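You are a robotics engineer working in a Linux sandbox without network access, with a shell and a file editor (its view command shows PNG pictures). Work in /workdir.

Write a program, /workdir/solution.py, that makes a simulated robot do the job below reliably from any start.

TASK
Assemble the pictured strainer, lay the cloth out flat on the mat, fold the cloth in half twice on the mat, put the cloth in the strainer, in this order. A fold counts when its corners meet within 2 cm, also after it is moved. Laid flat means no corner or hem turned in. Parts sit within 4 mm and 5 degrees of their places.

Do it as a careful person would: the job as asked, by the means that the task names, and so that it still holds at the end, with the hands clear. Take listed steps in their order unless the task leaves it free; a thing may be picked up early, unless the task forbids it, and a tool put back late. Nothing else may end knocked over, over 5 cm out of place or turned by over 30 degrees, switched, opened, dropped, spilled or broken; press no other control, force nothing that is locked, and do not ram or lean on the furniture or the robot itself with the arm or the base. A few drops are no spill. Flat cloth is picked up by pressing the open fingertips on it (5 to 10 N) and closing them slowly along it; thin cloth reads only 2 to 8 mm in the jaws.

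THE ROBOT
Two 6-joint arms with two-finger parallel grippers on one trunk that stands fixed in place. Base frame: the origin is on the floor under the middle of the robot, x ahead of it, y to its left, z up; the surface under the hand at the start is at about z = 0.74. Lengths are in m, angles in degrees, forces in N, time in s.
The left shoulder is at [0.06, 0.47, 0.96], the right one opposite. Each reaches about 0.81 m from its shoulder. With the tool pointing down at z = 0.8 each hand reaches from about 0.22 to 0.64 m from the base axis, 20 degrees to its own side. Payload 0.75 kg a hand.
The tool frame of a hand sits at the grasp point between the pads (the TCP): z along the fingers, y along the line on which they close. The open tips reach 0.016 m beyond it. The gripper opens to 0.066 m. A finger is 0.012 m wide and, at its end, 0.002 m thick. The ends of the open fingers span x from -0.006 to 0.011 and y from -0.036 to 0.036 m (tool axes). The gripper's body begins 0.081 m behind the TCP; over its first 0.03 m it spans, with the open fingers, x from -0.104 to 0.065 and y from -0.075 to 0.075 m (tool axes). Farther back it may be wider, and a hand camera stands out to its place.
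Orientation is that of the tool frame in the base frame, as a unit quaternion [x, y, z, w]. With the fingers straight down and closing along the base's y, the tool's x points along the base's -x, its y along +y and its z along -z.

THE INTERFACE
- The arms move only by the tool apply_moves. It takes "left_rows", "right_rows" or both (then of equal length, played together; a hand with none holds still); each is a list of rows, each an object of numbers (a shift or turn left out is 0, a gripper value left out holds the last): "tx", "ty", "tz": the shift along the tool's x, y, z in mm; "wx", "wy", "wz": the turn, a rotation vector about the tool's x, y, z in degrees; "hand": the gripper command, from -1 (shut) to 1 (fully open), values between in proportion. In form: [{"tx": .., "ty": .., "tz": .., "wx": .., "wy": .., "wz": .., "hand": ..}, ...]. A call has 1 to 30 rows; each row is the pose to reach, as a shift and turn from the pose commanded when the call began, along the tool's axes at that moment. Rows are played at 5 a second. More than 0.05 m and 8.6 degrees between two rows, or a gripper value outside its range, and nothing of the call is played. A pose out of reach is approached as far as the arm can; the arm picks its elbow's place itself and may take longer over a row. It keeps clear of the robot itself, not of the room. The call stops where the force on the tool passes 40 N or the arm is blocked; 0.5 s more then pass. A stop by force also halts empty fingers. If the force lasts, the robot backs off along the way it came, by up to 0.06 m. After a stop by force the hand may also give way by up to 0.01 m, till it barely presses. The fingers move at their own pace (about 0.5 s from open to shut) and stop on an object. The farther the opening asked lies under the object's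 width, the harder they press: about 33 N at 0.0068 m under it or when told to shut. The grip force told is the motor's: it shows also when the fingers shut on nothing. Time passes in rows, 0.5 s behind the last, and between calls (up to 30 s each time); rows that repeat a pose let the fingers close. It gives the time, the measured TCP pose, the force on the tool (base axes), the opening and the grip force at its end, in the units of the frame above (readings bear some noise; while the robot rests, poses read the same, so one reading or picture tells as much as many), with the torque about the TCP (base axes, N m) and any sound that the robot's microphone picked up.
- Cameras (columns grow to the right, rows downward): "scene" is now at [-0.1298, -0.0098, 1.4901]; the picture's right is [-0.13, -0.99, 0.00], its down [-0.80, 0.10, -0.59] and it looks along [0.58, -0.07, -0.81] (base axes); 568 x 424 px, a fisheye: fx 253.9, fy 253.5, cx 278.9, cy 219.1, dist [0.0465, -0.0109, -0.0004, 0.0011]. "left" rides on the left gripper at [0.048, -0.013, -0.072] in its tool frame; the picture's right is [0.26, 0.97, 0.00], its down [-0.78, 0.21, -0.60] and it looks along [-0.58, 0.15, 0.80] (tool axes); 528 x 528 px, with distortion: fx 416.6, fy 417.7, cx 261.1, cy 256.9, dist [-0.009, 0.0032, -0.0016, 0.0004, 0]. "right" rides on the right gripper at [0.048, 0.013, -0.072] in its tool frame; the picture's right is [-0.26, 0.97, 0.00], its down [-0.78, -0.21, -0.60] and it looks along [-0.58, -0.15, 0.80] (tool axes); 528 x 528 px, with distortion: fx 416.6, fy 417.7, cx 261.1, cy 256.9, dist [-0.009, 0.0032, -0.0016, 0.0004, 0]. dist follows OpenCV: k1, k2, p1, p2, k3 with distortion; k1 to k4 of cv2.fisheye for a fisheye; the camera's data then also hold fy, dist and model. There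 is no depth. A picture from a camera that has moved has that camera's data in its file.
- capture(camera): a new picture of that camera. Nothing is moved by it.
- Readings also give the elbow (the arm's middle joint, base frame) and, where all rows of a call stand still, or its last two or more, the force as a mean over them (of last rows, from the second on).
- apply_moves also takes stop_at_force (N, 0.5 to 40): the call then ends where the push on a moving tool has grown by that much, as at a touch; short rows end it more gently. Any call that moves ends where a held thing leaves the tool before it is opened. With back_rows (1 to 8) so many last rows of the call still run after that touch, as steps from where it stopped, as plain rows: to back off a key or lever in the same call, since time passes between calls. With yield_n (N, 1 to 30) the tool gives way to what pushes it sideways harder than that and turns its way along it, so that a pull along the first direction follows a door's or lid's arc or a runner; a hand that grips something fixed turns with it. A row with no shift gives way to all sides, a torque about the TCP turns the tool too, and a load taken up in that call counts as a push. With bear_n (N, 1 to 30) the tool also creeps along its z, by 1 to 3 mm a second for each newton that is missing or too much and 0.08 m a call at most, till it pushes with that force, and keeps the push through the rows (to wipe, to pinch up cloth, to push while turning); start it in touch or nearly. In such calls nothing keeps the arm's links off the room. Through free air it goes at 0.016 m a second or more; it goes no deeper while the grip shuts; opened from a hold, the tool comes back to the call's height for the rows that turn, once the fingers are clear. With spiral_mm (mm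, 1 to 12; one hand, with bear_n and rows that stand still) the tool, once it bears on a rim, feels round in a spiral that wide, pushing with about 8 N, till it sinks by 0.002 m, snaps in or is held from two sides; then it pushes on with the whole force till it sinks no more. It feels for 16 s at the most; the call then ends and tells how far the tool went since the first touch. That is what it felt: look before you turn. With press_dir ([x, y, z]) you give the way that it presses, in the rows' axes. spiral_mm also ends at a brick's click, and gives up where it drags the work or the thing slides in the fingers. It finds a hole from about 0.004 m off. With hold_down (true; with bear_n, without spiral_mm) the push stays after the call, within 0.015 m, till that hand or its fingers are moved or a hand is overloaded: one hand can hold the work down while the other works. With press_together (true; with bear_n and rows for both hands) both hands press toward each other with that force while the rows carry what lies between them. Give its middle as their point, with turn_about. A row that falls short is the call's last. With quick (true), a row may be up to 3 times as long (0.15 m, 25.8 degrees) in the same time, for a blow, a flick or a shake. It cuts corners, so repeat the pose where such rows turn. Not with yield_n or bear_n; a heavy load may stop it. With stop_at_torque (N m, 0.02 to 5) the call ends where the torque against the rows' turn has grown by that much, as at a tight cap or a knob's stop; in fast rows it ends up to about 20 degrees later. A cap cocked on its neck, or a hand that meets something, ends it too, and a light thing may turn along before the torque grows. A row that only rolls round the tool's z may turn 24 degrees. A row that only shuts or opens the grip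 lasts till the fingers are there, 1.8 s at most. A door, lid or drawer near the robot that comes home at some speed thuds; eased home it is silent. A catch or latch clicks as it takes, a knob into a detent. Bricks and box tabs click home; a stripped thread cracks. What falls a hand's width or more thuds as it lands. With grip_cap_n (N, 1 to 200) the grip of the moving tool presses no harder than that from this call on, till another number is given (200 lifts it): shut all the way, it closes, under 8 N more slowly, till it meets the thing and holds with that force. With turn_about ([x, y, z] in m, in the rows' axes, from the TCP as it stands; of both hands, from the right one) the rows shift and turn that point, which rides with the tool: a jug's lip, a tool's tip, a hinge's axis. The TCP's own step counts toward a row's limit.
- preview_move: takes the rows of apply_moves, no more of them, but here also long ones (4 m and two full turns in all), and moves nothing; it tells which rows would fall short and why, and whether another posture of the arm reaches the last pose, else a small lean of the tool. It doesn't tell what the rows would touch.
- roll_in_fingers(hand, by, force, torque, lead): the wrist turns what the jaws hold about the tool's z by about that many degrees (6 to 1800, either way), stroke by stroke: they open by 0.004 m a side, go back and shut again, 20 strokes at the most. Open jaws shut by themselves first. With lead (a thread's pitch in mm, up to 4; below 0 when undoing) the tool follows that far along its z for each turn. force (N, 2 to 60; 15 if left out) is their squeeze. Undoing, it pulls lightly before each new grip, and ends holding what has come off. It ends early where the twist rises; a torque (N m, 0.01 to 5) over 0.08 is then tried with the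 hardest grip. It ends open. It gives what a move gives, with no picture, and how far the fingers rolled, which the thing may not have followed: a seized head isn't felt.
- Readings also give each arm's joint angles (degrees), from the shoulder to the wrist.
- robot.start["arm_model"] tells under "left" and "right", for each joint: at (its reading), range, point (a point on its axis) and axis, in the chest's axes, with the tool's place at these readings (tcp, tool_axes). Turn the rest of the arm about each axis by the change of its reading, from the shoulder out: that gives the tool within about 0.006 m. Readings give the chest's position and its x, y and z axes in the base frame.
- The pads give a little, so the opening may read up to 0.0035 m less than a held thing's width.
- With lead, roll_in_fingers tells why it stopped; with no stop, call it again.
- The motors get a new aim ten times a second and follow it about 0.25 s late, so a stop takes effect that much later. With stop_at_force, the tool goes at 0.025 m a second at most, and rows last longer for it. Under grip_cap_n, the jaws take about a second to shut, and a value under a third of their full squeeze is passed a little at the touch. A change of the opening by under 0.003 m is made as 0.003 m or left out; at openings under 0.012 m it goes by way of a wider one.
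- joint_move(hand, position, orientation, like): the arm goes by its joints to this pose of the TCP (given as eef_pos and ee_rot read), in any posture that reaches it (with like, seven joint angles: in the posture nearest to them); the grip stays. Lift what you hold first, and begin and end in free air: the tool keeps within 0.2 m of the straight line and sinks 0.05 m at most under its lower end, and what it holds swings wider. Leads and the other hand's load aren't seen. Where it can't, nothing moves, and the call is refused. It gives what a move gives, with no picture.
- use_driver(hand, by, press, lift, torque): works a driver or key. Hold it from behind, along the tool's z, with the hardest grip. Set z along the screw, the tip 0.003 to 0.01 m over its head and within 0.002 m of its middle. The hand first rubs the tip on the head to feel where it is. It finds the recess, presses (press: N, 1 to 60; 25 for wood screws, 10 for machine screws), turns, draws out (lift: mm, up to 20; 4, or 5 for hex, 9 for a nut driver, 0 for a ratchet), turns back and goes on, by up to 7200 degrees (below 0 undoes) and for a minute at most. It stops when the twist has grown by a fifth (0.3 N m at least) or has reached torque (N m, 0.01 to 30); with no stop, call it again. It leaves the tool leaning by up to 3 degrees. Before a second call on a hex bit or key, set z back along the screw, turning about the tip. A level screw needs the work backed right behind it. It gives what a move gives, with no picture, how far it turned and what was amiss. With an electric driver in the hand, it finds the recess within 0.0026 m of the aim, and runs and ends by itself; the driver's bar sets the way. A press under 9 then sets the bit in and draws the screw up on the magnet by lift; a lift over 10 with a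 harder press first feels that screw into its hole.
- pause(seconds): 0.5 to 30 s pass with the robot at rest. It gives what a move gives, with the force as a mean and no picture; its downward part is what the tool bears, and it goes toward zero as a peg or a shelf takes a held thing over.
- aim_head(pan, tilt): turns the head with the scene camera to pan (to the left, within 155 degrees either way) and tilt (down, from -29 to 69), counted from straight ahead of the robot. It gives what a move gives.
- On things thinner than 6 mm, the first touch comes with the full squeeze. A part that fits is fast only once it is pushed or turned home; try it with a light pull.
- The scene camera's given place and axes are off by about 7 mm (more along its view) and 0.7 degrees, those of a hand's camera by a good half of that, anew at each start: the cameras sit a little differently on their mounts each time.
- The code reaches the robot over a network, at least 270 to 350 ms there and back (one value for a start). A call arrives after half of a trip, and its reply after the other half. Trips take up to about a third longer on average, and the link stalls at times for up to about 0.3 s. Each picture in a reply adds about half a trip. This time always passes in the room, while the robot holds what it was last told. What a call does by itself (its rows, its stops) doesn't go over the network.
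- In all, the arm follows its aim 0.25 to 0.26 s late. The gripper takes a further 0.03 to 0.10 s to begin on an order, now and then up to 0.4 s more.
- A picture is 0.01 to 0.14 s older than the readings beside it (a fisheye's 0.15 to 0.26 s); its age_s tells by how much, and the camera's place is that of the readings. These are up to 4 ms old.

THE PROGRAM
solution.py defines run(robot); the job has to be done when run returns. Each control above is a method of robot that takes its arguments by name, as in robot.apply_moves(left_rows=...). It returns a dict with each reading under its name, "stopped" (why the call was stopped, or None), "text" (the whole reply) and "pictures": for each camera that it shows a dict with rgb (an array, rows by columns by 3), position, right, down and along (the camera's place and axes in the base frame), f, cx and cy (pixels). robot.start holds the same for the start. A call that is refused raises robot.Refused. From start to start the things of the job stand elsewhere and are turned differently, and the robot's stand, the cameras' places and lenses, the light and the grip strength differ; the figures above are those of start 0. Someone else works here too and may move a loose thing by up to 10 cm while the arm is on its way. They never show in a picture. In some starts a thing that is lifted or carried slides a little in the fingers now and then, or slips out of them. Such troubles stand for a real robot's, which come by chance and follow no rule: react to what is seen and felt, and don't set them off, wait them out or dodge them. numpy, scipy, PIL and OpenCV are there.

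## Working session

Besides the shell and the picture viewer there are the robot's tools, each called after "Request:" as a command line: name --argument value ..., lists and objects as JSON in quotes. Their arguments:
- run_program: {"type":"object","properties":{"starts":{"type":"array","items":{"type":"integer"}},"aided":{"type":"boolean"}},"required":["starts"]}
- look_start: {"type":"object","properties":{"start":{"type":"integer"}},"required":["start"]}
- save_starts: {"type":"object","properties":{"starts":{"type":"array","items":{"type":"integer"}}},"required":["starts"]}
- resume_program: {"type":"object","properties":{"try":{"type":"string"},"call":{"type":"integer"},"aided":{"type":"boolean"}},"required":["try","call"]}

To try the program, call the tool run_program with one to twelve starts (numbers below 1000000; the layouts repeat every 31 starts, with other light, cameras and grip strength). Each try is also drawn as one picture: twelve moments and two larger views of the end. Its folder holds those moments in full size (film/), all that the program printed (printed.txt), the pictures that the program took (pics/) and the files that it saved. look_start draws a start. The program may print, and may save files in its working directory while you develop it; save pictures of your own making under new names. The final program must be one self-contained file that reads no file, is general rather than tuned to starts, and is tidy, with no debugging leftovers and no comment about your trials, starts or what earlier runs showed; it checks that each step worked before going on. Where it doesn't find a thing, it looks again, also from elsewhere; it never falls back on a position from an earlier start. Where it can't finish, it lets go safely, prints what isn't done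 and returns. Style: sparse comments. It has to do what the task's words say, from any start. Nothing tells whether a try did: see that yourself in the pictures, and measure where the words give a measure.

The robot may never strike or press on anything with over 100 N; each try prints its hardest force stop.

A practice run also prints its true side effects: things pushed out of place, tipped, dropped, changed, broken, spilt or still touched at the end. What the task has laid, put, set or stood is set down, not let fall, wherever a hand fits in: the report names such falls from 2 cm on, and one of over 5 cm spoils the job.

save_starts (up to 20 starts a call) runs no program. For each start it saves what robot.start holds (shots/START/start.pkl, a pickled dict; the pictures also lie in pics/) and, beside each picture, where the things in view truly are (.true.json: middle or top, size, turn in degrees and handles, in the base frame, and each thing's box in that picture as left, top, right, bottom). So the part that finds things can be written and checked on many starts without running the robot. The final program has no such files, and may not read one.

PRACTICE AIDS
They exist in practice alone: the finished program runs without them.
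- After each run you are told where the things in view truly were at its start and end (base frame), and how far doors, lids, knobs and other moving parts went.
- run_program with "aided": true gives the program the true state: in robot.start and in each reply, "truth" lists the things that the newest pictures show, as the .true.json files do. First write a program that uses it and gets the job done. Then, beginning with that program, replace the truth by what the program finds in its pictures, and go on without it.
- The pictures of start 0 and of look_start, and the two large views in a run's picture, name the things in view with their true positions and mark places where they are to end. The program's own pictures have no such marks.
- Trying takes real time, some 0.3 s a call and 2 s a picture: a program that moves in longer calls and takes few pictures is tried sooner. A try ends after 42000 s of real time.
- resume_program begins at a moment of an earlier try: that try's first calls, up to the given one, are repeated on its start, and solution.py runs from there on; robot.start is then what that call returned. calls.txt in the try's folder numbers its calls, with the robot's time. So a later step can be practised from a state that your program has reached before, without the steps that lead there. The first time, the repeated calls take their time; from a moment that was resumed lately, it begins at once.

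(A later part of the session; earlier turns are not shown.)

```bash
cd /workdir && cat src/30_fit.py src/85_dbg.py exp/e1.py build.py replay.py mont.py
```

```text
# ---------------------------------------------------------------- fitting shapes to pictures

class Shape:
    """A rigid thing made of boxes (low corner, high corner; mm), with points along their edges."""

    def __init__(self, boxes, feature, keep=None, spacing=6):
        self.boxes = np.array(boxes, float) / 1000
        self.feature = feature
        points, tangents = [], []
        for box in self.boxes:
            for axis, ends in itertools.product(range(3), itertools.product((0, 1), repeat=2)):
                length = box[1, axis] - box[0, axis]
                count = int(length * 1000 / (spacing if length > 0.04 else 3))
                edge = np.tile(box[np.insert(ends, axis, 0), range(3)], (count, 1))
                edge[:, axis] += (np.arange(count) + 0.5) * length / max(count, 1)
                points.append(edge)
                tangents.append(np.tile(np.eye(3)[axis], (count, 1)))
        points, tangents = np.concatenate(points), np.concatenate(tangents)
        kept = np.ones(len(points), bool) if keep is None else keep(points * 1000)
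        self.points, self.tangents = points[kept], tangents[kept]

    def depth(self, T, eye, targets):
        """How far along the rays from the eye to the targets the thing is met (1 is at the target)."""
        origin = apply(inverse(T), eye)
        rays = apply(inverse(T), targets) - origin
        t = (self.boxes - origin)[None] / np.where(np.abs(rays) < 1e-9, 1e-9, rays)[:, None, None]
        enter, leave = t.min(2).max(2), t.max(2).min(2)
        return np.where((enter < leave) & (leave > 0), enter, np.inf).min(1)

    def outline(self, view, T, others=()):
        """The edge points on the visible silhouette: own coordinates, pixels and outward pixel normals."""
        P = apply(T, self.points)
        side = unit(np.cross(self.tangents @ T[:3, :3].T, P - view.eye)) * 0.0005
        a, b = (np.isfinite(self.depth(T, view.eye, P + s * side)) for s in (1, -1))
        on = a != b
        P, side, tangents = P[on], (side * np.where(a, -1, 1)[:, None])[on], self.tangents[on] @ T[:3, :3].T
        beyond = P + side * norm(P - view.eye)[:, None] / view.f[0] * 5000
        free = ~np.isfinite(self.depth(T, view.eye, beyond))
        for shape, S in others:
            free &= shape.depth(S, view.eye, beyond) > (np.inf if shape.feature is self.feature else 1) - 1e-9
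            free &= shape.depth(S, view.eye, P - side) > 1
        pixels = view.project(P)
        normals = unit(view.project(P + 0.001 * tangents) - pixels)[:, ::-1] * [1, -1]
        normals *= np.sign(((view.project(P + side) - pixels) * normals).sum(1))[:, None]
        free &= view.sample(~view.hidden, pixels) > 0.99
        return self.points[on][free], pixels[free], normals[free]

    def edges(self, view, T, reach, others=()):
        """Where the silhouette is seen, up to reach (m) away: points, pixels, normals and how many were sought."""
        points, pixels, normals = self.outline(view, T, others)
        half = 1.5 if view.fisheye else 2.5
        reach = max(1.5, reach * view.f[0] / norm(T[:3, 3] - view.eye))
        k = int(2 * half)
        steps = np.arange(-int(2 * reach) - k, int(2 * reach) + k + 1) / 2
        line = pixels[:, None] + normals[:, None] * steps[None, :, None]
        value = view.sample(self.feature(view), line)
        bad = view.sample(view.hidden | view.dark, line, 1) > 0.5
        drop = np.where(bad[:, :-2 * k] | bad[:, 2 * k:], 0, value[:, :-2 * k] - value[:, 2 * k:])
        drop += 0.3 * (value[:, k - 1:-k - 1] - value[:, k + 1:len(steps) - k + 1]) * (drop > 0)
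        best = np.argmax(drop * (1 - 0.4 * (steps[k:-k] / reach) ** 2), 1)
        index = np.arange(len(points))
        window = line[index[:, None], best[:, None] + np.arange(2 * k + 1)]
        colour = np.stack([view.sample(view.rgb[..., c], window) for c in range(3)], -1)
        contrast = colour[:, 0] - colour[:, -1]
        share = ((colour - colour[:, -1:]) * contrast[:, None]).sum(2) / ((contrast ** 2).sum(1)[:, None] + 1)
        found = window[:, 0] + normals * (np.clip(share, 0, 1).sum(1) / 2 - 0.25)[:, None]
        good = drop[index, best] > 0.45
        return points[good], found[good], normals[good], int((~bad[:, len(steps) // 2 - k]).sum())

    def fit(self, views, T, spread, reaches=(0.012, 0.006, 0.003, 0.002), others=()):
        """The pose near T that matches the views, and the share of the silhouette that agrees with it."""
        spread, x = np.asarray(spread, float), np.zeros(6)
        for reach in reaches:
            seen = [self.edges(view, nudged(T, x * spread), reach, others) for view in views]

            def residuals(x):
                S = nudged(T, x * spread)
                return np.concatenate([misfit(view, S, edges) for view, edges in zip(views, seen)]) / 1.5

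            x = least_squares(residuals, x, max(0.5, reach * 250), 3)
        agree = (np.abs(residuals(x)) < 1).sum() / max(30, sum(edges[3] for edges in seen))
        dbg_fit(self, views, nudged(T, x * spread), seen, agree)  # DBG
        return nudged(T, x * spread), agree


def misfit(view, T, edges):
    points, pixels, normals, _ = edges
    return ((view.project(apply(T, points)) - pixels) * normals).sum(1)


def ramp(value, low, high):
    return np.clip((value - low) / (high - low), 0, 1)


def woodiness(view):
    return ramp(view.red, -0.05, 0.12) * ramp(view.blue, -0.12, -0.25)


def blueness(view):
    return ramp(view.blue - 0.5 * view.red, -0.2, 0.02)


ON_TABLE = [0.02, 0.02, 1e-5, 1e-5, 1e-5, 0.1]
MAT = Shape([[(-175, -175, -4), (175, 175, 0)]], woodiness, lambda p: np.abs(p[:, :2]).min(1) < 155, spacing=10)
MAT_HALF = 0.175
MAT_COLOUR = np.exp([0.24, 0.0, -0.44])


# ---------------------------------------------------------------- calibration on the mat

# Point looked at (from the mat's middle, y toward the arm), yaw from the arm's bearing, lean, sideways lean, distance.
CALIBRATION_VIEWS = [(-0.02, 0.03, 0, 5, 0, 0.42), (-0.10, 0.10, -50, -15, 10, 0.30), (0.04, 0.08, 45, 0, -15, 0.30),
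                     (-0.06, 0.02, 10, 25, 0, 0.24), (-0.08, 0.08, 95, -10, -20, 0.32), (0.03, 0.10, -90, -10, 22, 0.28),
                     (-0.10, 0.11, 0, -28, 0, 0.24), (0.00, 0.02, -35, 12, 25, 0.34)]


def find_mat(rig):
    for tilt in (45, 52, 38):
        rig.take(rig.robot.aim_head(pan=0, tilt=tilt))
        view = rig.look()
        plan = Plan([0.5, 0, MAT_TOP], 0.4, 0.7, 0.003)
        wood, _ = plan.map(view, woodiness(view))
        mask = largest(cv2.morphologyEx((wood > 0.5).astype(np.uint8), cv2.MORPH_OPEN, disc(13)))
        if mask.any():
            centre, size, angle = plan.box(mask)
            if np.abs(size - 2 * MAT_HALF).max() < 0.06:
                return pose(centre, spin(wrap(angle, 90))), view
    raise Failed('the mat was not found')


def white_balance(views, mat):
    plan = Plan(mat[:3, 3], 0.13, 0.13, 0.01)
    colours = np.concatenate([rgb[seen] for rgb, seen in (plan.map(view, view.raw) for view in views)])
    colours = colours[(colours.max(1) < 245) & (colours.min(1) > 40)]
    if len(colours) < 50:
        return np.ones(3)
    return np.clip(MAT_COLOUR / np.median(colours / colours[:, 1:2], 0), 0.85, 1.15)


def cork_matches(views, mat, search):
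    """Pairs of rays, from two views each, that meet the same spot of the mat's grain."""
    plan, half = Plan(mat[:3, 3], 0.19, 0.19, 0.0008), 20
    grain, clear, detail = [], [], []
    for view in views:
        grey, wood, seen = plan.map(view, view.raw[..., 1:].mean(2), woodiness(view))
        detail.append((view.eye[2] - MAT_TOP) / norm(plan.points - view.eye) ** 2)
        good = seen & (blur(wood, 2) > 0.3) & (detail[-1] > 1.2)
        grain.append((blur(grey, 1.2) - blur(grey, 5)) * good)
        clear.append(cv2.erode(good.astype(np.uint8), np.ones((2 * half + 7,) * 2)))
    spots = [[] for _ in views]
    pairs = []
    for i, j in itertools.product(range(62, plan.shape[0] - 61, 35), repeat=2):
        seen = [k for k in range(len(views)) if clear[k][i, j]]
        if len(seen) < 2:
            continue
        first = max(seen, key=lambda k: detail[k][i, j])
        patch = grain[first][i - half:i + half + 1, j - half:j + half + 1]
        spots[first].append((i, j))
        for k in set(seen) - {first}:
            wide = half + search
            score = cv2.matchTemplate(grain[k][i - wide:i + wide + 1, j - wide:j + wide + 1], patch, cv2.TM_CCOEFF_NORMED)
            a, b = np.unravel_index(np.argmax(score), score.shape)
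            if score[a, b] > 0.45 and 0 < min(a, b) and max(a, b) < 2 * search:
                fine = [(s[0] - s[2]) / (2 * (s[0] - 2 * s[1] + s[2]) - 1e-9) for s in (score[a - 1:a + 2, b], score[a, b - 1:b + 2])]
                spots[k].append((i + a - search + fine[0], j + b - search + fine[1]))
                pairs.append([(first, len(spots[first]) - 1), (k, len(spots[k]) - 1)])
    rays = [view.own_rays(view.project(plan.place(s))) if s else np.zeros((0, 3)) for view, s in zip(views, spots)]
    offsets = np.cumsum([0] + [len(s) for s in spots])
    return rays, np.array([[offsets[k] + n for k, n in pair] for pair in pairs], int).reshape(-1, 2)


def calibrate(rig):
    """Find the errors of both arms and all cameras from pictures of the mat. Returns the mat's pose."""
    rig.park()
    mat, scene = find_mat(rig)
    rig.scene_balance = white_balance([scene], mat)
    views = []
    for arm in rig.arms:
        own = []
        for dx, dy, yaw, lean, sideways, distance in CALIBRATION_VIEWS:
            for inward in np.arange(0, 0.2, 0.02):
                target = mat[:3, 3] + [dx, dy * arm.side, 0]
                target -= toward(arm.bearing(target)) * inward
                look = arm.bearing(target) + yaw * arm.side
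                R = turn(toward(look) * np.radians(-sideways * arm.side)) @ tool_down(look, lean)
                T = arm.viewpoint(target, R, distance)
                if arm.reach(T, margin=6) is not None:
                    rig.travel({arm: T})
                    own.append(rig.look(arm))
                    break
        rig.park(arm)
        brightest = np.sort([blur(view.raw.max(2), 1) for view in own], 0)[-2]
        arm.fingers = cv2.dilate(cv2.morphologyEx((brightest < 105).astype(np.uint8), cv2.MORPH_OPEN, disc(4)), disc(4)) > 0
        arm.balance = white_balance(own, mat)
        for view in own:
            view.hidden = arm.fingers
            view.develop(arm.balance)
        views += own
    scene.develop(rig.scene_balance)

    def use(x):
        for arm, errors in zip(rig.arms, (x[:18], x[18:36])):
            arm.set_errors(errors * ERROR_SPREAD)
        for view in views:
            view.T = view.arm.tool(view.q) @ view.arm.mount
        rig.scene_error = x[36:42] * np.r_[[0.006] * 3, [0.01] * 3]
        scene.T = nudged(scene.given, rig.scene_error)
        return nudged(mat, np.r_[x[42:44] * 0.03, 0, 0, 0, x[44] * 0.05])

    def residuals(x):
        S = use(x)
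        r = [misfit(view, S, edges) / 2 for view, edges in zip(views + [scene], outlines)]
        if len(pairs):
            spots = np.concatenate([view.land(own, MAT_TOP) for view, own in zip(views, rays)])
            r.append((spots[pairs[:, 0]] - spots[pairs[:, 1]])[:, :2].ravel() / 0.0008)
        return np.concatenate(r)

    x, pairs = np.zeros(45), []
    for reach, search, scale in ((0.045, 0, 10), (0.025, 0, 4), (0.01, 0, 1.5), (0.005, 16, 1), (0.003, 5, 0.4)):
        S = use(x)
        outlines = [MAT.edges(view, S, reach) for view in views + [scene]]
        if search:
            rays, pairs = cork_matches(views, S, search)
        x = least_squares(residuals, x, scale, 3)
        dbg('calib', reach, len(pairs), np.median(np.abs(residuals(x))), np.percentile(np.abs(residuals(x)), 90))  # DBG
    if np.median(np.abs(residuals(x))) > 0.6:
        raise Failed('the arms could not be calibrated on the mat')
    dbg('errors', x, use(x)[:3, 3])  # DBG
    return use(x)


# ---- debugging (development builds only)
import pickle, time, os, traceback
DBG = dict(calls=[], notes=[], t=0.0, truth={}, n=0, pics=0, file=None, draw=os.environ.get('DRAW'))
np.set_printoptions(suppress=True, precision=4, linewidth=200)


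def dbg(*a):
    if DBG['file'] is None:
        DBG['file'] = open(os.environ.get('DBGLOG', 'dbg.txt'), 'w')
    print(f"[{DBG['n']} {DBG['t']:.0f}s p{DBG['pics']}]", *[np.round(x, 4) if isinstance(x, (float, np.ndarray)) else x for x in a], file=DBG['file'], flush=True)


def note(tag, **k):
    DBG['notes'].append((tag, DBG['n'], k))


def dbg_view(view):
    view.index = DBG['pics']
    note('view', index=view.index, T=view.T, arm=view.arm.name if view.arm else None, cloth=DBG['truth'].get('cloth'))


def dbg_play(rig, paths, forces, last):
    if rig.stopped:
        dbg('STOPPED', rig.stopped)
    for arm in paths:
        if last:
            note('play', arm=arm.name, goal=arm.goal, q=arm.q, aim=arm.aim, way=arm.way, bias=arm.bias, n=len(paths[arm]), force=(forces or {}).get(arm), T=arm.tool(), G=arm.tool(arm.goal), width=arm.width)


def dbg_fit(shape, views, T, seen, agree):
    if DBG['draw']:
        for view, e in zip(views, seen):
            im = np.ascontiguousarray(view.raw[..., ::-1]); k = 3 if view.fisheye else 1.5
            im = cv2.resize(im, None, fx=k, fy=k, interpolation=cv2.INTER_CUBIC)
            for pts, col in ((shape.outline(view, T)[1], (255, 0, 0)), (e[1], (0, 0, 255))):
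                for u in pts:
                    cv2.circle(im, tuple(int(x) for x in np.clip(((u + .5) * k - .5) * 8, -9999, 99999)), 9, col, -1, cv2.LINE_AA, 3)
            cv2.putText(im, f'{agree:.2f}', (5, 40), 0, 0.8, (0, 255, 255), 2)
            DBG['fits'] = DBG.get('fits', 0) + 1
            cv2.imwrite(f"{DBG['draw']}/fit_{view.index:03d}_{DBG['fits']:03d}.png", im)


def dbg_image(name, im):
    if DBG['draw']:
        cv2.imwrite(f"{DBG['draw']}/{name}_{DBG['pics']:03d}.png", im)


def truth(name):
    return DBG['truth'].get(name)


class Recorder:
    def __init__(s, robot):
        s.robot, s.start, s.Refused = robot, robot.start, robot.Refused
        s.keep(robot.start)

    def keep(s, r):
        DBG['t'] = r.get('time_s', DBG['t'])
        names = {t['name'] for t in r.get('truth') or []}
        for n in names:
            DBG['truth'][n] = [t for t in r['truth'] if t['name'] == n]

    def __getattr__(s, name):
        def call(**k):
            try:
                r = getattr(s.robot, name)(**k)
            except s.Refused as e:
                DBG['calls'].append((name, k, str(e))); dbg('REFUSED', name, e)
                raise
            DBG['n'] += 1; DBG['pics'] += len(r['pictures']); s.keep(r)
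            DBG['calls'].append((name, k, {a: (b if a != 'pictures' else {c: {x: y for x, y in p.items() if x != 'rgb'} for c, p in b.items()}) for a, b in r.items()}))
            if 'sound' in r['text'] or 'heard' in r['text']:
                dbg('SOUND', [l for l in r['text'].split('\n') if 'sound' in l or 'heard' in l])
            return r
        return call


def recorded(fn):
    def run(robot):
        t0 = time.process_time()
        try:
            fn(Recorder(robot))
        except BaseException:
            dbg(traceback.format_exc())
            raise
        finally:
            dbg('cpu', time.process_time() - t0)
            if not os.environ.get('DBGLOG'):
                pickle.dump((robot.start, DBG['calls'], DBG['notes']), open('log.pkl', 'wb'))
    return run


def run(robot):
    rig = Rig(robot)
    mat = calibrate(rig)
    dbg('true mat', truth('mat'))
    rng = np.random.default_rng(0)
    arm = rig.right
    d = mat[:3, 3] + [-0.055, -0.325, 0]
    rig.travel({arm: arm.viewpoint(at(d, 0.79), tool_down(0, -18), 0.36)}); rig.look(arm)
    for dy, lean, dist in ((0.05, 5, 0.38), (-0.05, 15, 0.36), (0.15, 15, 0.36)):
        rig.travel({arm: arm.viewpoint(at(d + [0.24, dy, 0], 0.76), tool_down(0, lean), dist)}); rig.look(arm)
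    for i in range(6):
        T = pose(at(d + [rng.uniform(-.08, .12), rng.uniform(-.05, .05), 0], 0.87), tool_down(90))
        rig.travel({arm: shifted(T, UP * 0.04)})
        rig.move(arm, T, step=0.015)
        out = [difference(arm.tool(), T) * ([1000] * 3 + [57.3] * 3)]
        for k in range(4):
            if rig.settle([arm], 0.0007, 0.35, 1): break
            out.append(difference(arm.tool(), T) * ([1000] * 3 + [57.3] * 3))
        dbg(*[np.round(o, 1) for o in out], 'end', np.round(difference(arm.tool(), T) * ([1000] * 3 + [57.3] * 3), 1))
    rig.park()
    rig.look()
    arm = rig.left
    s = np.array(truth('strainer')[0]['centre'])
    rig.travel({arm: arm.viewpoint(at(s, 0.776), tool_down(0, -18), 0.34)}); rig.look(arm)
    rig.travel({arm: arm.viewpoint(at(s, 0.776), tool_down(90, 10), 0.30)}); rig.look(arm)
    rig.park()
"""build.py MAIN [final]: concatenates src/ with the given main into solution.py"""
import sys,glob,re
main=sys.argv[1]; final=len(sys.argv)>2
parts=[f for f in sorted(glob.glob('/workdir/src/[0-8]*.py')) if not(final and 'dbg' in f)]+[main]
s=''.join(open(f).read() for f in parts)
if final: s=''.join(l for l in s.splitlines(True) if not l.rstrip().endswith('# DBG')); s=re.sub(r'\n{4,}','\n\n\n',s).rstrip()+'\n'
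else: s+='\n\nrun = recorded(run)\n'
open('/workdir/solution.py','w').write(s); compile(s,'solution.py','exec')
"""replay.py RUN_DIR [draw]: runs solution.py on the logged replies of a try"""
import sys,os,pickle,glob,cv2,numpy as np,runpy,shutil
class End(BaseException): pass
class Fake:
    class Refused(Exception): pass
    def __init__(s,d):
        s.start,s.calls,s.notes=pickle.load(open(d+'/log.pkl','rb')); s.i=0
        s.pics=[f for f in sorted(glob.glob(d+'/pics/*.png'),key=lambda f:int(os.path.basename(f).split('_')[0])) if not os.path.basename(f).startswith('000_')]
        n=sum(len(c[2]['pictures']) for c in s.calls if not isinstance(c[2],str)); s.pics=s.pics[len(s.pics)-n:]; s.k=0
    def __getattr__(s,name):
        def call(**k):
            if s.i>=len(s.calls) or s.calls[s.i][0]!=name: raise End(f'replay ends at call {s.i}')
            r=s.calls[s.i][2]; s.i+=1
            if isinstance(r,str): raise s.Refused(r)
            r=dict(r); r['pictures']={c:dict(p) for c,p in r['pictures'].items()}
            for c,p in r['pictures'].items():
                assert c in s.pics[s.k]; p['rgb']=cv2.imread(s.pics[s.k])[...,::-1].copy(); s.k+=1
            return r
        return call
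def module(path='/workdir/solution.py'):
    os.environ.setdefault('DBGLOG','/dev/stdout')
    import importlib.util
    sp=importlib.util.spec_from_file_location('sol',path); m=importlib.util.module_from_spec(sp); sp.loader.exec_module(m); return m
if __name__=='__main__':
    if len(sys.argv)>2:
        shutil.rmtree('/workdir/draw',ignore_errors=True); os.makedirs('/workdir/draw'); os.environ['DRAW']='/workdir/draw'
    try: module().run(Fake(sys.argv[1]))
    except End as e: print(e)
import sys,cv2,numpy as np,os
def mont(files,out,cols=3,scale=1.0,rot=False):
    ims=[]
    for f in files:
        im=cv2.imread(f) if isinstance(f,str) else f
        if rot: im=cv2.rotate(im,cv2.ROTATE_180)
        if scale!=1: im=cv2.resize(im,None,fx=scale,fy=scale,interpolation=cv2.INTER_CUBIC if scale>1 else cv2.INTER_AREA)
        im=np.ascontiguousarray(im)
        if isinstance(f,str): cv2.putText(im,os.path.basename(f)[:-4],(4,14),0,0.5,(0,0,255),1)
        ims.append(im)
    H=max(i.shape[0] for i in ims);W=max(i.shape[1] for i in ims)
    rows=-(-len(ims)//cols)
    o=np.zeros((rows*H,cols*W,3),np.uint8)
    for k,i in enumerate(ims):
        o[k//cols*H:k//cols*H+i.shape[0],k%cols*W:k%cols*W+i.shape[1]]=i
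    cv2.imwrite(out,o)
if __name__=='__main__':
    a=sys.argv[1:]
    rot='-r' in a
    a=[x for x in a if x!='-r']
    mont(a[3:],a[0],int(a[1]),float(a[2]),rot)
```

Request:
run_program --starts '[0,1,4,9]' --aided true

```text
start 0: the program ran to its end; ended at 135 s after 77 calls; force stops 0; side effects: none; picture: runs/007_start0/film.png
truly, at the start (base frame, m): bearer rail middle [0.568, -0.399, 0.757], turned -91.0 degrees; bearer rail middle [0.756, -0.447, 0.757], turned -93.0 degrees; bearer rail middle [0.659, -0.173, 0.757], turned -86.0 degrees; strainer middle [0.387, 0.274, 0.758], turned -86.0 degrees; cloth middle [0.605, 0.208, 0.757], its own corners [[0.647, 0.301, 0.741], [0.632, 0.202, 0.741], [0.604, 0.084, 0.748], [0.618, 0.283, 0.747]], 27% lying open; mat top [0.453, -0.05, 0.744], turned 90.0 degrees; strain sieve top [0.387, 0.274, 0.751], turned -86.0 degrees; stoneware dish middle [0.398, -0.375, 0.765], turned -90.0 degrees
truly, at the end (base frame, m): bearer rail middle [0.568, -0.399, 0.757], turned -91.0 degrees; bearer rail middle [0.756, -0.447, 0.757], turned -93.0 degrees; bearer rail middle [0.659, -0.173, 0.757], turned -86.0 degrees; strainer middle [0.387, 0.274, 0.758], turned -86.0 degrees; cloth middle [0.605, 0.208, 0.757], its own corners [[0.647, 0.301, 0.741], [0.632, 0.202, 0.741], [0.604, 0.084, 0.748], [0.618, 0.283, 0.747]], 27% lying open; mat top [0.453, -0.05, 0.744], turned 90.0 degrees; strain sieve top [0.387, 0.274, 0.751], turned -86.0 degrees; stoneware dish middle [0.398, -0.375, 0.765], turned -90.0 degrees

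start 1: the program ran to its end; ended at 139 s after 84 calls; force stops 0; side effects: none; picture: runs/007_start1/film.png
truly, at the start (base frame, m): bearer rail middle [0.558, -0.252, 0.757], turned -96.0 degrees; bearer rail middle [0.716, -0.315, 0.757], turned -87.0 degrees; bearer rail middle [0.633, -0.25, 0.757], turned -81.0 degrees; strainer middle [0.381, 0.395, 0.758], turned -84.0 degrees; cloth middle [0.584, 0.402, 0.755], its own corners [[0.677, 0.468, 0.742], [0.644, 0.372, 0.741], [0.53, 0.336, 0.741], [0.572, 0.469, 0.774]], 31% lying open; mat top [0.453, 0.1, 0.744], turned 90.0 degrees; strain sieve top [0.381, 0.395, 0.751], turned -84.0 degrees
truly, at the end (base frame, m): bearer rail middle [0.558, -0.252, 0.757], turned -96.0 degrees; bearer rail middle [0.716, -0.315, 0.757], turned -87.0 degrees; bearer rail middle [0.633, -0.25, 0.757], turned -81.0 degrees; strainer middle [0.381, 0.395, 0.758], turned -84.0 degrees; cloth middle [0.584, 0.402, 0.755], its own corners [[0.677, 0.468, 0.742], [0.644, 0.372, 0.741], [0.53, 0.336, 0.741], [0.572, 0.469, 0.774]], 31% lying open; mat top [0.453, 0.1, 0.744], turned 90.0 degrees; strain sieve top [0.381, 0.395, 0.751], turned -84.0 degrees; stoneware dish middle [0.398, -0.225, 0.765], turned -90.0 degrees

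start 4: the program ran to its end; ended at 145 s after 90 calls; force stops 0; side effects: none; picture: runs/007_start4/film.png
truly, at the start (base frame, m): bearer rail middle [0.549, -0.298, 0.757], turned -89.0 degrees; bearer rail middle [0.6, -0.284, 0.757], turned -87.0 degrees; bearer rail middle [0.706, -0.346, 0.757], turned -76.0 degrees; strainer middle [0.381, 0.453, 0.758], turned 7.0 degrees; cloth middle [0.604, 0.359, 0.758], its own corners [[0.682, 0.435, 0.741], [0.678, 0.334, 0.741], [0.567, 0.3, 0.741], [0.618, 0.408, 0.765]], 28% lying open; mat top [0.453, 0.05, 0.744], turned 90.0 degrees; strain sieve top [0.381, 0.453, 0.751], turned 7.0 degrees; stoneware dish middle [0.398, -0.275, 0.765], turned -90.0 degrees; leaflet middle [0.728, 0.028, 0.873], turned -90.0 degrees
truly, at the end (base frame, m): bearer rail middle [0.549, -0.298, 0.757], turned -89.0 degrees; bearer rail middle [0.6, -0.284, 0.757], turned -87.0 degrees; bearer rail middle [0.706, -0.346, 0.757], turned -76.0 degrees; strainer middle [0.381, 0.453, 0.758], turned 7.0 degrees; cloth middle [0.604, 0.359, 0.758], its own corners [[0.682, 0.435, 0.741], [0.678, 0.334, 0.741], [0.567, 0.3, 0.741], [0.618, 0.408, 0.765]], 28% lying open; mat top [0.453, 0.05, 0.744], turned 90.0 degrees; strain sieve top [0.381, 0.453, 0.751], turned 7.0 degrees; stoneware dish middle [0.398, -0.275, 0.765], turned -90.0 degrees

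start 9: the program ran to its end; ended at 145 s after 89 calls; force stops 0; side effects: none; picture: runs/007_start9/film.png
truly, at the start (base frame, m): bearer rail middle [0.545, -0.376, 0.757], turned -92.0 degrees; bearer rail middle [0.601, -0.354, 0.757], turned -83.0 degrees; bearer rail middle [0.679, -0.311, 0.757], turned 91.0 degrees; strainer middle [0.392, 0.32, 0.758], turned -93.0 degrees; cloth middle [0.601, 0.298, 0.757], its own corners [[0.647, 0.389, 0.741], [0.63, 0.29, 0.741], [0.591, 0.186, 0.766], [0.613, 0.357, 0.742]], 27% lying open; mat top [0.453, 0.0, 0.744], turned 90.0 degrees; strain sieve top [0.392, 0.32, 0.751], turned -93.0 degrees
truly, at the end (base frame, m): bearer rail middle [0.545, -0.376, 0.757], turned -92.0 degrees; bearer rail middle [0.601, -0.354, 0.757], turned -83.0 degrees; bearer rail middle [0.679, -0.311, 0.757], turned 91.0 degrees; strainer middle [0.392, 0.32, 0.758], turned -93.0 degrees; cloth middle [0.601, 0.298, 0.757], its own corners [[0.647, 0.389, 0.741], [0.63, 0.29, 0.741], [0.591, 0.186, 0.766], [0.613, 0.357, 0.742]], 27% lying open; mat top [0.453, 0.0, 0.744], turned 90.0 degrees; strain sieve top [0.392, 0.32, 0.751], turned -93.0 degrees; stoneware dish middle [0.398, -0.325, 0.765], turned -90.0 degrees
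```

```bash
cd /workdir && for s in 0 1 4 9; do echo == $s; cat runs/007_start$s/dbg.txt; done
```

```text
== 0
[39 77s p17] calib 0.045 0 0.1579 0.4258
[39 77s p17] calib 0.025 0 0.0888 0.2248
[39 77s p17] calib 0.01 0 0.081 0.2158
[39 77s p17] calib 0.005 671 0.109 0.3275
[39 77s p17] calib 0.003 674 0.0988 0.3101
[39 77s p17] errors [ 0.6586  0.1674  0.2016  0.2084 -0.9882 -0.0655  0.0973  0.6607  0.1824 -0.2675 -0.2624  0.3921 -0.4041  0.9403 -0.4335  0.3926  0.8752 -0.1068 -0.2139  0.135   0.0705 -0.1639 -0.6568  0.2537
  0.3805  0.19    0.4886 -0.3644 -1.0045  0.3018 -0.6443  0.7525  0.5175 -1.5748  0.3698 -0.0434 -0.5231 -0.336   0.0392 -0.6442 -0.0085  0.4704 -0.0551 -0.1377  0.3001] [ 0.4591 -0.0479  0.744 ]
[39 77s p17] true mat [{'name': 'mat', 'top': [0.453, -0.05, 0.744], 'size': [0.35, 0.35], 'yaw': 90.0}]
[53 98s p21] [-1.5  0.  -1.3  0.2  0.1  0.1] [-0.7 -0.3 -0.4  0.   0.2  0.2] [ 0.7 -0.8  0.1 -0.1 -0.  -0.4] [ 0.7 -0.4  0.1 -0.2 -0.  -0.3] [ 0.5  0.5  0.3 -0.1 -0.  -0.3] end [ 0.5  0.5  0.3 -0.1 -0.  -0.3]
[55 101s p21] [ 0.1  0.1  0.3  0.2  0.  -0. ] end [ 0.1  0.1  0.3  0.2  0.  -0. ]
[58 106s p21] [ 0.8 -0.2  1.5  0.1 -0.1 -0.1] end [-0.3  0.6 -0.2  0.1 -0.1  0. ]
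[64 113s p21] [ 0.2  0.   1.5  0.1 -0.1  0.1] [ 0.4  0.  -0.7  0.1 -0.1  0.1] [-1.6 -0.6 -1.4 -0.1  0.5  0.1] [-0.3 -0.1 -1.1  0.1  0.2  0.3] [ 0.9 -0.5 -1.   0.  -0.1 -0.1] end [ 0.9 -0.5 -1.   0.  -0.1 -0.1]
[67 116s p21] [ 0.6 -0.4  1.8 -0.1 -0.   0.2] end [ 0.2  0.1 -0.6  0.1 -0.1 -0.2]
[70 120s p21] [ 0.3 -1.7  1.7 -0.2 -0.2  0.1] end [-0.1  0.  -0.2  0.1 -0.1  0. ]
[77 134s p24] cpu 4.5908
== 1
[35 67s p15] calib 0.045 0 0.9266 5.8039
[35 67s p15] calib 0.025 0 0.2379 5.0947
[35 67s p15] calib 0.01 0 0.1397 2.1119
[35 67s p15] calib 0.005 514 0.1822 1.3505
[35 67s p15] calib 0.003 616 0.0961 0.266
[35 67s p15] errors [-0.2782  0.4013 -0.0316  0.0732  0.9116 -0.241   0.3624 -0.4669 -0.2332 -0.2575 -0.4804  0.6454  2.6504 -1.2506 -1.0949 -2.2096 -0.1343 -0.0188  0.3006  0.304  -0.1092  0.2377  0.1931 -0.0884
 -0.1324 -0.0386 -0.1379 -0.0525  0.1013 -0.5644 -0.6593 -0.4054 -0.3494 -0.504  -0.3672 -0.0381  0.0056 -0.6452 -0.5321 -1.0646  0.2592 -0.2782 -0.1566 -0.9955 -0.0279] [0.4568 0.1011 0.744 ]
[35 67s p15] true mat [{'name': 'mat', 'top': [0.453, 0.1, 0.744], 'size': [0.35, 0.35], 'yaw': 90.0}]
[49 90s p19] [-0.2  2.1  2.5  0.4 -0.4  0. ] [ 0.7 -1.3 -1.6 -0.1 -0.1  0.1] [-0.4 -3.1 -2.9 -0.6  0.3  0.2] [-0.5 -0.6 -1.5  0.   0.5 -0.1] [ 0.6  0.5 -0.7 -0.  -0.1  0.3] end [ 0.6  0.5 -0.7 -0.  -0.1  0.3]
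[55 97s p19] [ 1.5 -0.4  0.2 -0.2 -0.2  0.2] [-0.4  0.1 -0.9 -0.   0.2 -0. ] [-0.9  0.2  0.4  0.1  0.2 -0.2] [-0.5  0.1  0.8  0.2 -0.1 -0.1] [-0.9 -0.2 -1.1 -0.2  0.4 -0. ] end [-0.9 -0.2 -1.1 -0.2  0.4 -0. ]
[61 105s p19] [ 0.6  0.9  3.4  0.  -0.6  0.3] [-1.6  0.  -2.3 -0.1  0.6 -0. ] [ 0.8 -0.2 -2.3 -0.  -0.  -0. ] [ 1.3 -0.6 -2.7  0.1 -0.1 -0.1] [-0.8 -2.1 -0.6 -0.5  0.6 -0.1] end [-0.8 -2.1 -0.6 -0.5  0.6 -0.1]
[67 112s p19] [ 1.4 -1.3  1.3 -0.  -0.3 -0. ] [-0.5  0.7 -1.   0.2  0.1  0. ] [-1.3 -0.4 -0.8 -0.4  0.2  0.1] [-1.2  2.2  0.6  0.3  0.3 -0.2] [ 1.1  1.   0.7 -0.  -0.3  0. ] end [ 1.1  1.   0.7 -0.  -0.3  0. ]
[71 118s p19] [ 0.  -0.1  1.8  0.3 -0.4  0.1] [-1.5 -1.2 -2.2 -0.3  0.3  0.1] end [ 0.1 -0.2  0.5 -0.2  0.1  0.2]
[77 125s p19] [ 0.9 -2.2  0.8  0.1 -0.4  0. ] [-2.1 -0.7 -2.6 -0.2  0.3  0.3] [-0.6  1.5  0.3  0.1  0.4  0.2] [ 1.9  1.   0.4 -0.1 -0.3  0.4] [ 0.5  0.9 -0.9  0.  -0.1  0.3] end [ 0.5  0.9 -0.9  0.  -0.1  0.3]
[84 139s p22] cpu 3.8527
== 4
[39 76s p17] calib 0.045 0 0.2552 0.8877
[39 76s p17] calib 0.025 0 0.1963 0.6028
[39 76s p17] calib 0.01 0 0.1935 0.6356
[39 76s p17] calib 0.005 638 0.1777 0.7587
[39 76s p17] calib 0.003 636 0.1531 0.7782
[39 76s p17] errors [-0.2283 -0.1493  0.0461 -0.0365 -0.306  -0.1496  0.2235  0.0221  0.3132  0.2504 -0.2572  0.6394  0.1861 -0.0007 -0.288  -0.488  -1.5182 -0.0672 -0.6429  0.3891  0.6237 -1.05    0.4516  0.5954
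  0.8928 -0.0448 -0.0669 -1.7517  0.298  -0.7284  0.9109  0.8241 -1.7289  0.8804 -0.2467 -0.1219  1.0329 -0.2496 -1.056  -0.4722  0.1049 -0.1409  0.0565 -0.2035 -0.167 ] [0.4497 0.0454 0.744 ]
[39 76s p17] true mat [{'name': 'mat', 'top': [0.453, 0.05, 0.744], 'size': [0.35, 0.35], 'yaw': 90.0}]
[53 98s p21] [-0.   1.4  0.6  0.4 -0.2  0. ] [-1.1 -0.5 -1.6 -0.3  0.4  0.2] [ 0.7 -0.6 -1.2 -0.3 -0.   0.4] [ 0.  -0.4 -0.7 -0.2  0.2  0.3] [ 0.8  0.3  0.4  0.1 -0.1  0.2] end [ 0.8  0.3  0.4  0.1 -0.1  0.2]
[59 104s p21] [-0.2 -0.   0.4  0.3  0.2 -0.4] [-0.2 -1.2 -1.5 -0.4  0.1  0.3] [ 0.9  0.9  0.3  0.1 -0.2  0.2] [ 0.7  1.1  0.5  0.2 -0.2 -0.2] [-1.8  0.   0.1 -0.1  0.3 -0.2] end [-1.8  0.   0.1 -0.1  0.3 -0.2]
[65 112s p21] [ 0.1  0.1  1.8  0.3 -0.3 -0.1] [-1.1 -0.7 -1.7 -0.2  0.5 -0. ] [ 0.8 -0.6 -1.3 -0.2  0.   0. ] [ 0.8  0.6 -0.9  0.2 -0.1 -0.2] [-0.7 -0.9 -0.3 -0.2  0.2 -0.1] end [-0.7 -0.9 -0.3 -0.2  0.2 -0.1]
[71 118s p21] [ 0.5 -1.5  1.5 -0.  -0.2 -0.1] [-0.5  0.1 -1.6  0.2  0.3 -0.3] [-0.  -0.7 -1.4 -0.4  0.1  0.1] [-0.4  1.7 -1.   0.3  0.1 -0.2] [ 0.8  0.2  1.2 -0.  -0.3  0.1] end [ 0.8  0.2  1.2 -0.  -0.3  0.1]
[77 125s p21] [ 0.6 -0.6  1.9 -0.  -0.4  0.2] [-1.8  0.7 -1.9  0.1  0.7 -0.3] [ 1.1 -0.9 -1.4 -0.4 -0.1  0.2] [ 0.6  0.4 -0.3  0.  -0.1 -0.1] end [ 0.3  0.3 -0.2  0.1 -0.1 -0.2]
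[83 132s p21] [ 2.5 -0.9  1.2  0.4 -0.1 -0.2] [-0.8 -0.3 -2.1 -0.5 -0.   0.2] [-2.3  1.8 -1.5  0.   0.4  0.1] [-0.7  0.5 -0.3 -0.1  0.1  0.2] end [ 0.2 -0.3  0.4 -0.1 -0.   0.1]
[90 145s p24] cpu 4.6849
== 9
[39 76s p17] calib 0.045 0 0.3218 0.7796
[39 76s p17] calib 0.025 0 0.1062 0.2524
[39 76s p17] calib 0.01 0 0.1083 0.2527
[39 76s p17] calib 0.005 648 0.1554 0.4982
[39 76s p17] calib 0.003 647 0.1385 0.5053
[39 76s p17] errors [ 1.3696 -0.5014  0.4374  0.9121  0.1048 -0.2463  0.3694 -0.0261 -0.0333 -1.2277  0.5311 -1.5924 -1.0112  1.9146  0.6444 -0.0582  0.68    0.0275  0.1786  0.5698 -0.4674 -0.088   0.3119  1.0483
  1.5724  0.6467 -1.3045 -1.4666 -0.667  -1.2182  0.2528  0.2517 -3.1221 -1.2745 -0.3688 -0.1356 -1.8101 -0.0861  0.8639 -0.1694  0.2313  0.2236 -0.239   0.0102  0.186 ] [0.4603 0.0053 0.744 ]
[39 76s p17] true mat [{'name': 'mat', 'top': [0.453, 0.0, 0.744], 'size': [0.35, 0.35], 'yaw': 90.0}]
[53 97s p21] [ 0.9  1.4  1.5  0.2 -0.1 -0.1] [-0.1 -0.1 -1.1  0.1 -0.  -0.2] [-1.3 -2.1 -1.9 -0.4  0.3  0.1] [-1.1 -0.6 -1.  -0.2  0.2  0.1] [ 0.7  1.4  1.   0.3 -0.1 -0.1] end [ 0.7  1.4  1.   0.3 -0.1 -0.1]
[59 104s p21] [ 0.4  1.7  1.   0.3 -0.  -0.2] [ 0.6 -0.9 -1.2 -0.3  0.1  0.1] [-0.4 -0.5  0.   0.1 -0.3 -0.3] [-1.4 -0.1 -0.5 -0.1  0.2  0.2] [-0.   0.9  0.1  0.1  0.   0.4] end [-0.   0.9  0.1  0.1  0.   0.4]
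[65 112s p21] [ 0.   1.4  2.6  0.3 -0.4 -0.1] [-1.3  0.6 -1.8 -0.1  0.4 -0.1] [-0.5  0.3 -2.1 -0.   0.2 -0.2] [-0.2  0.2 -1.8  0.   0.2 -0.2] [ 0.1 -0.  -1.2  0.   0.1 -0.2] end [ 0.1 -0.  -1.2  0.   0.1 -0.2]
[71 118s p21] [ 1.  -0.4  1.9  0.1 -0.1 -0.3] [-0.5  0.4 -0.3  0.1 -0.  -0.2] [-1.6  0.5 -1.7 -0.   0.4 -0.3] [ 0.3  0.  -1.3 -0.2  0.   0. ] [ 1.2  0.9 -0.4  0.2 -0.2 -0.2] end [ 1.2  0.9 -0.4  0.2 -0.2 -0.2]
[77 125s p21] [-0.1  1.5  1.2  0.3 -0.3 -0.1] [-0.2 -0.7 -1.  -0.1  0.  -0.1] [-0.4 -1.  -0.7 -0.2  0.2 -0.1] [ 0.2 -1.  -0.1 -0.2  0.2 -0.1] [ 1.7 -0.4 -0.1 -0.1 -0.2 -0. ] end [ 1.7 -0.4 -0.1 -0.1 -0.2 -0. ]
[82 131s p21] [ 1.1  0.1  2.6 -0.1 -0.3  0.1] [-0.4  0.8 -0.9  0.2 -0.2  0.1] [-2.   0.2 -2.  -0.1  0.5  0.1] end [ 0.6  0.1 -0.2 -0.2  0.1  0.2]
[89 145s p24] cpu 4.6114
```

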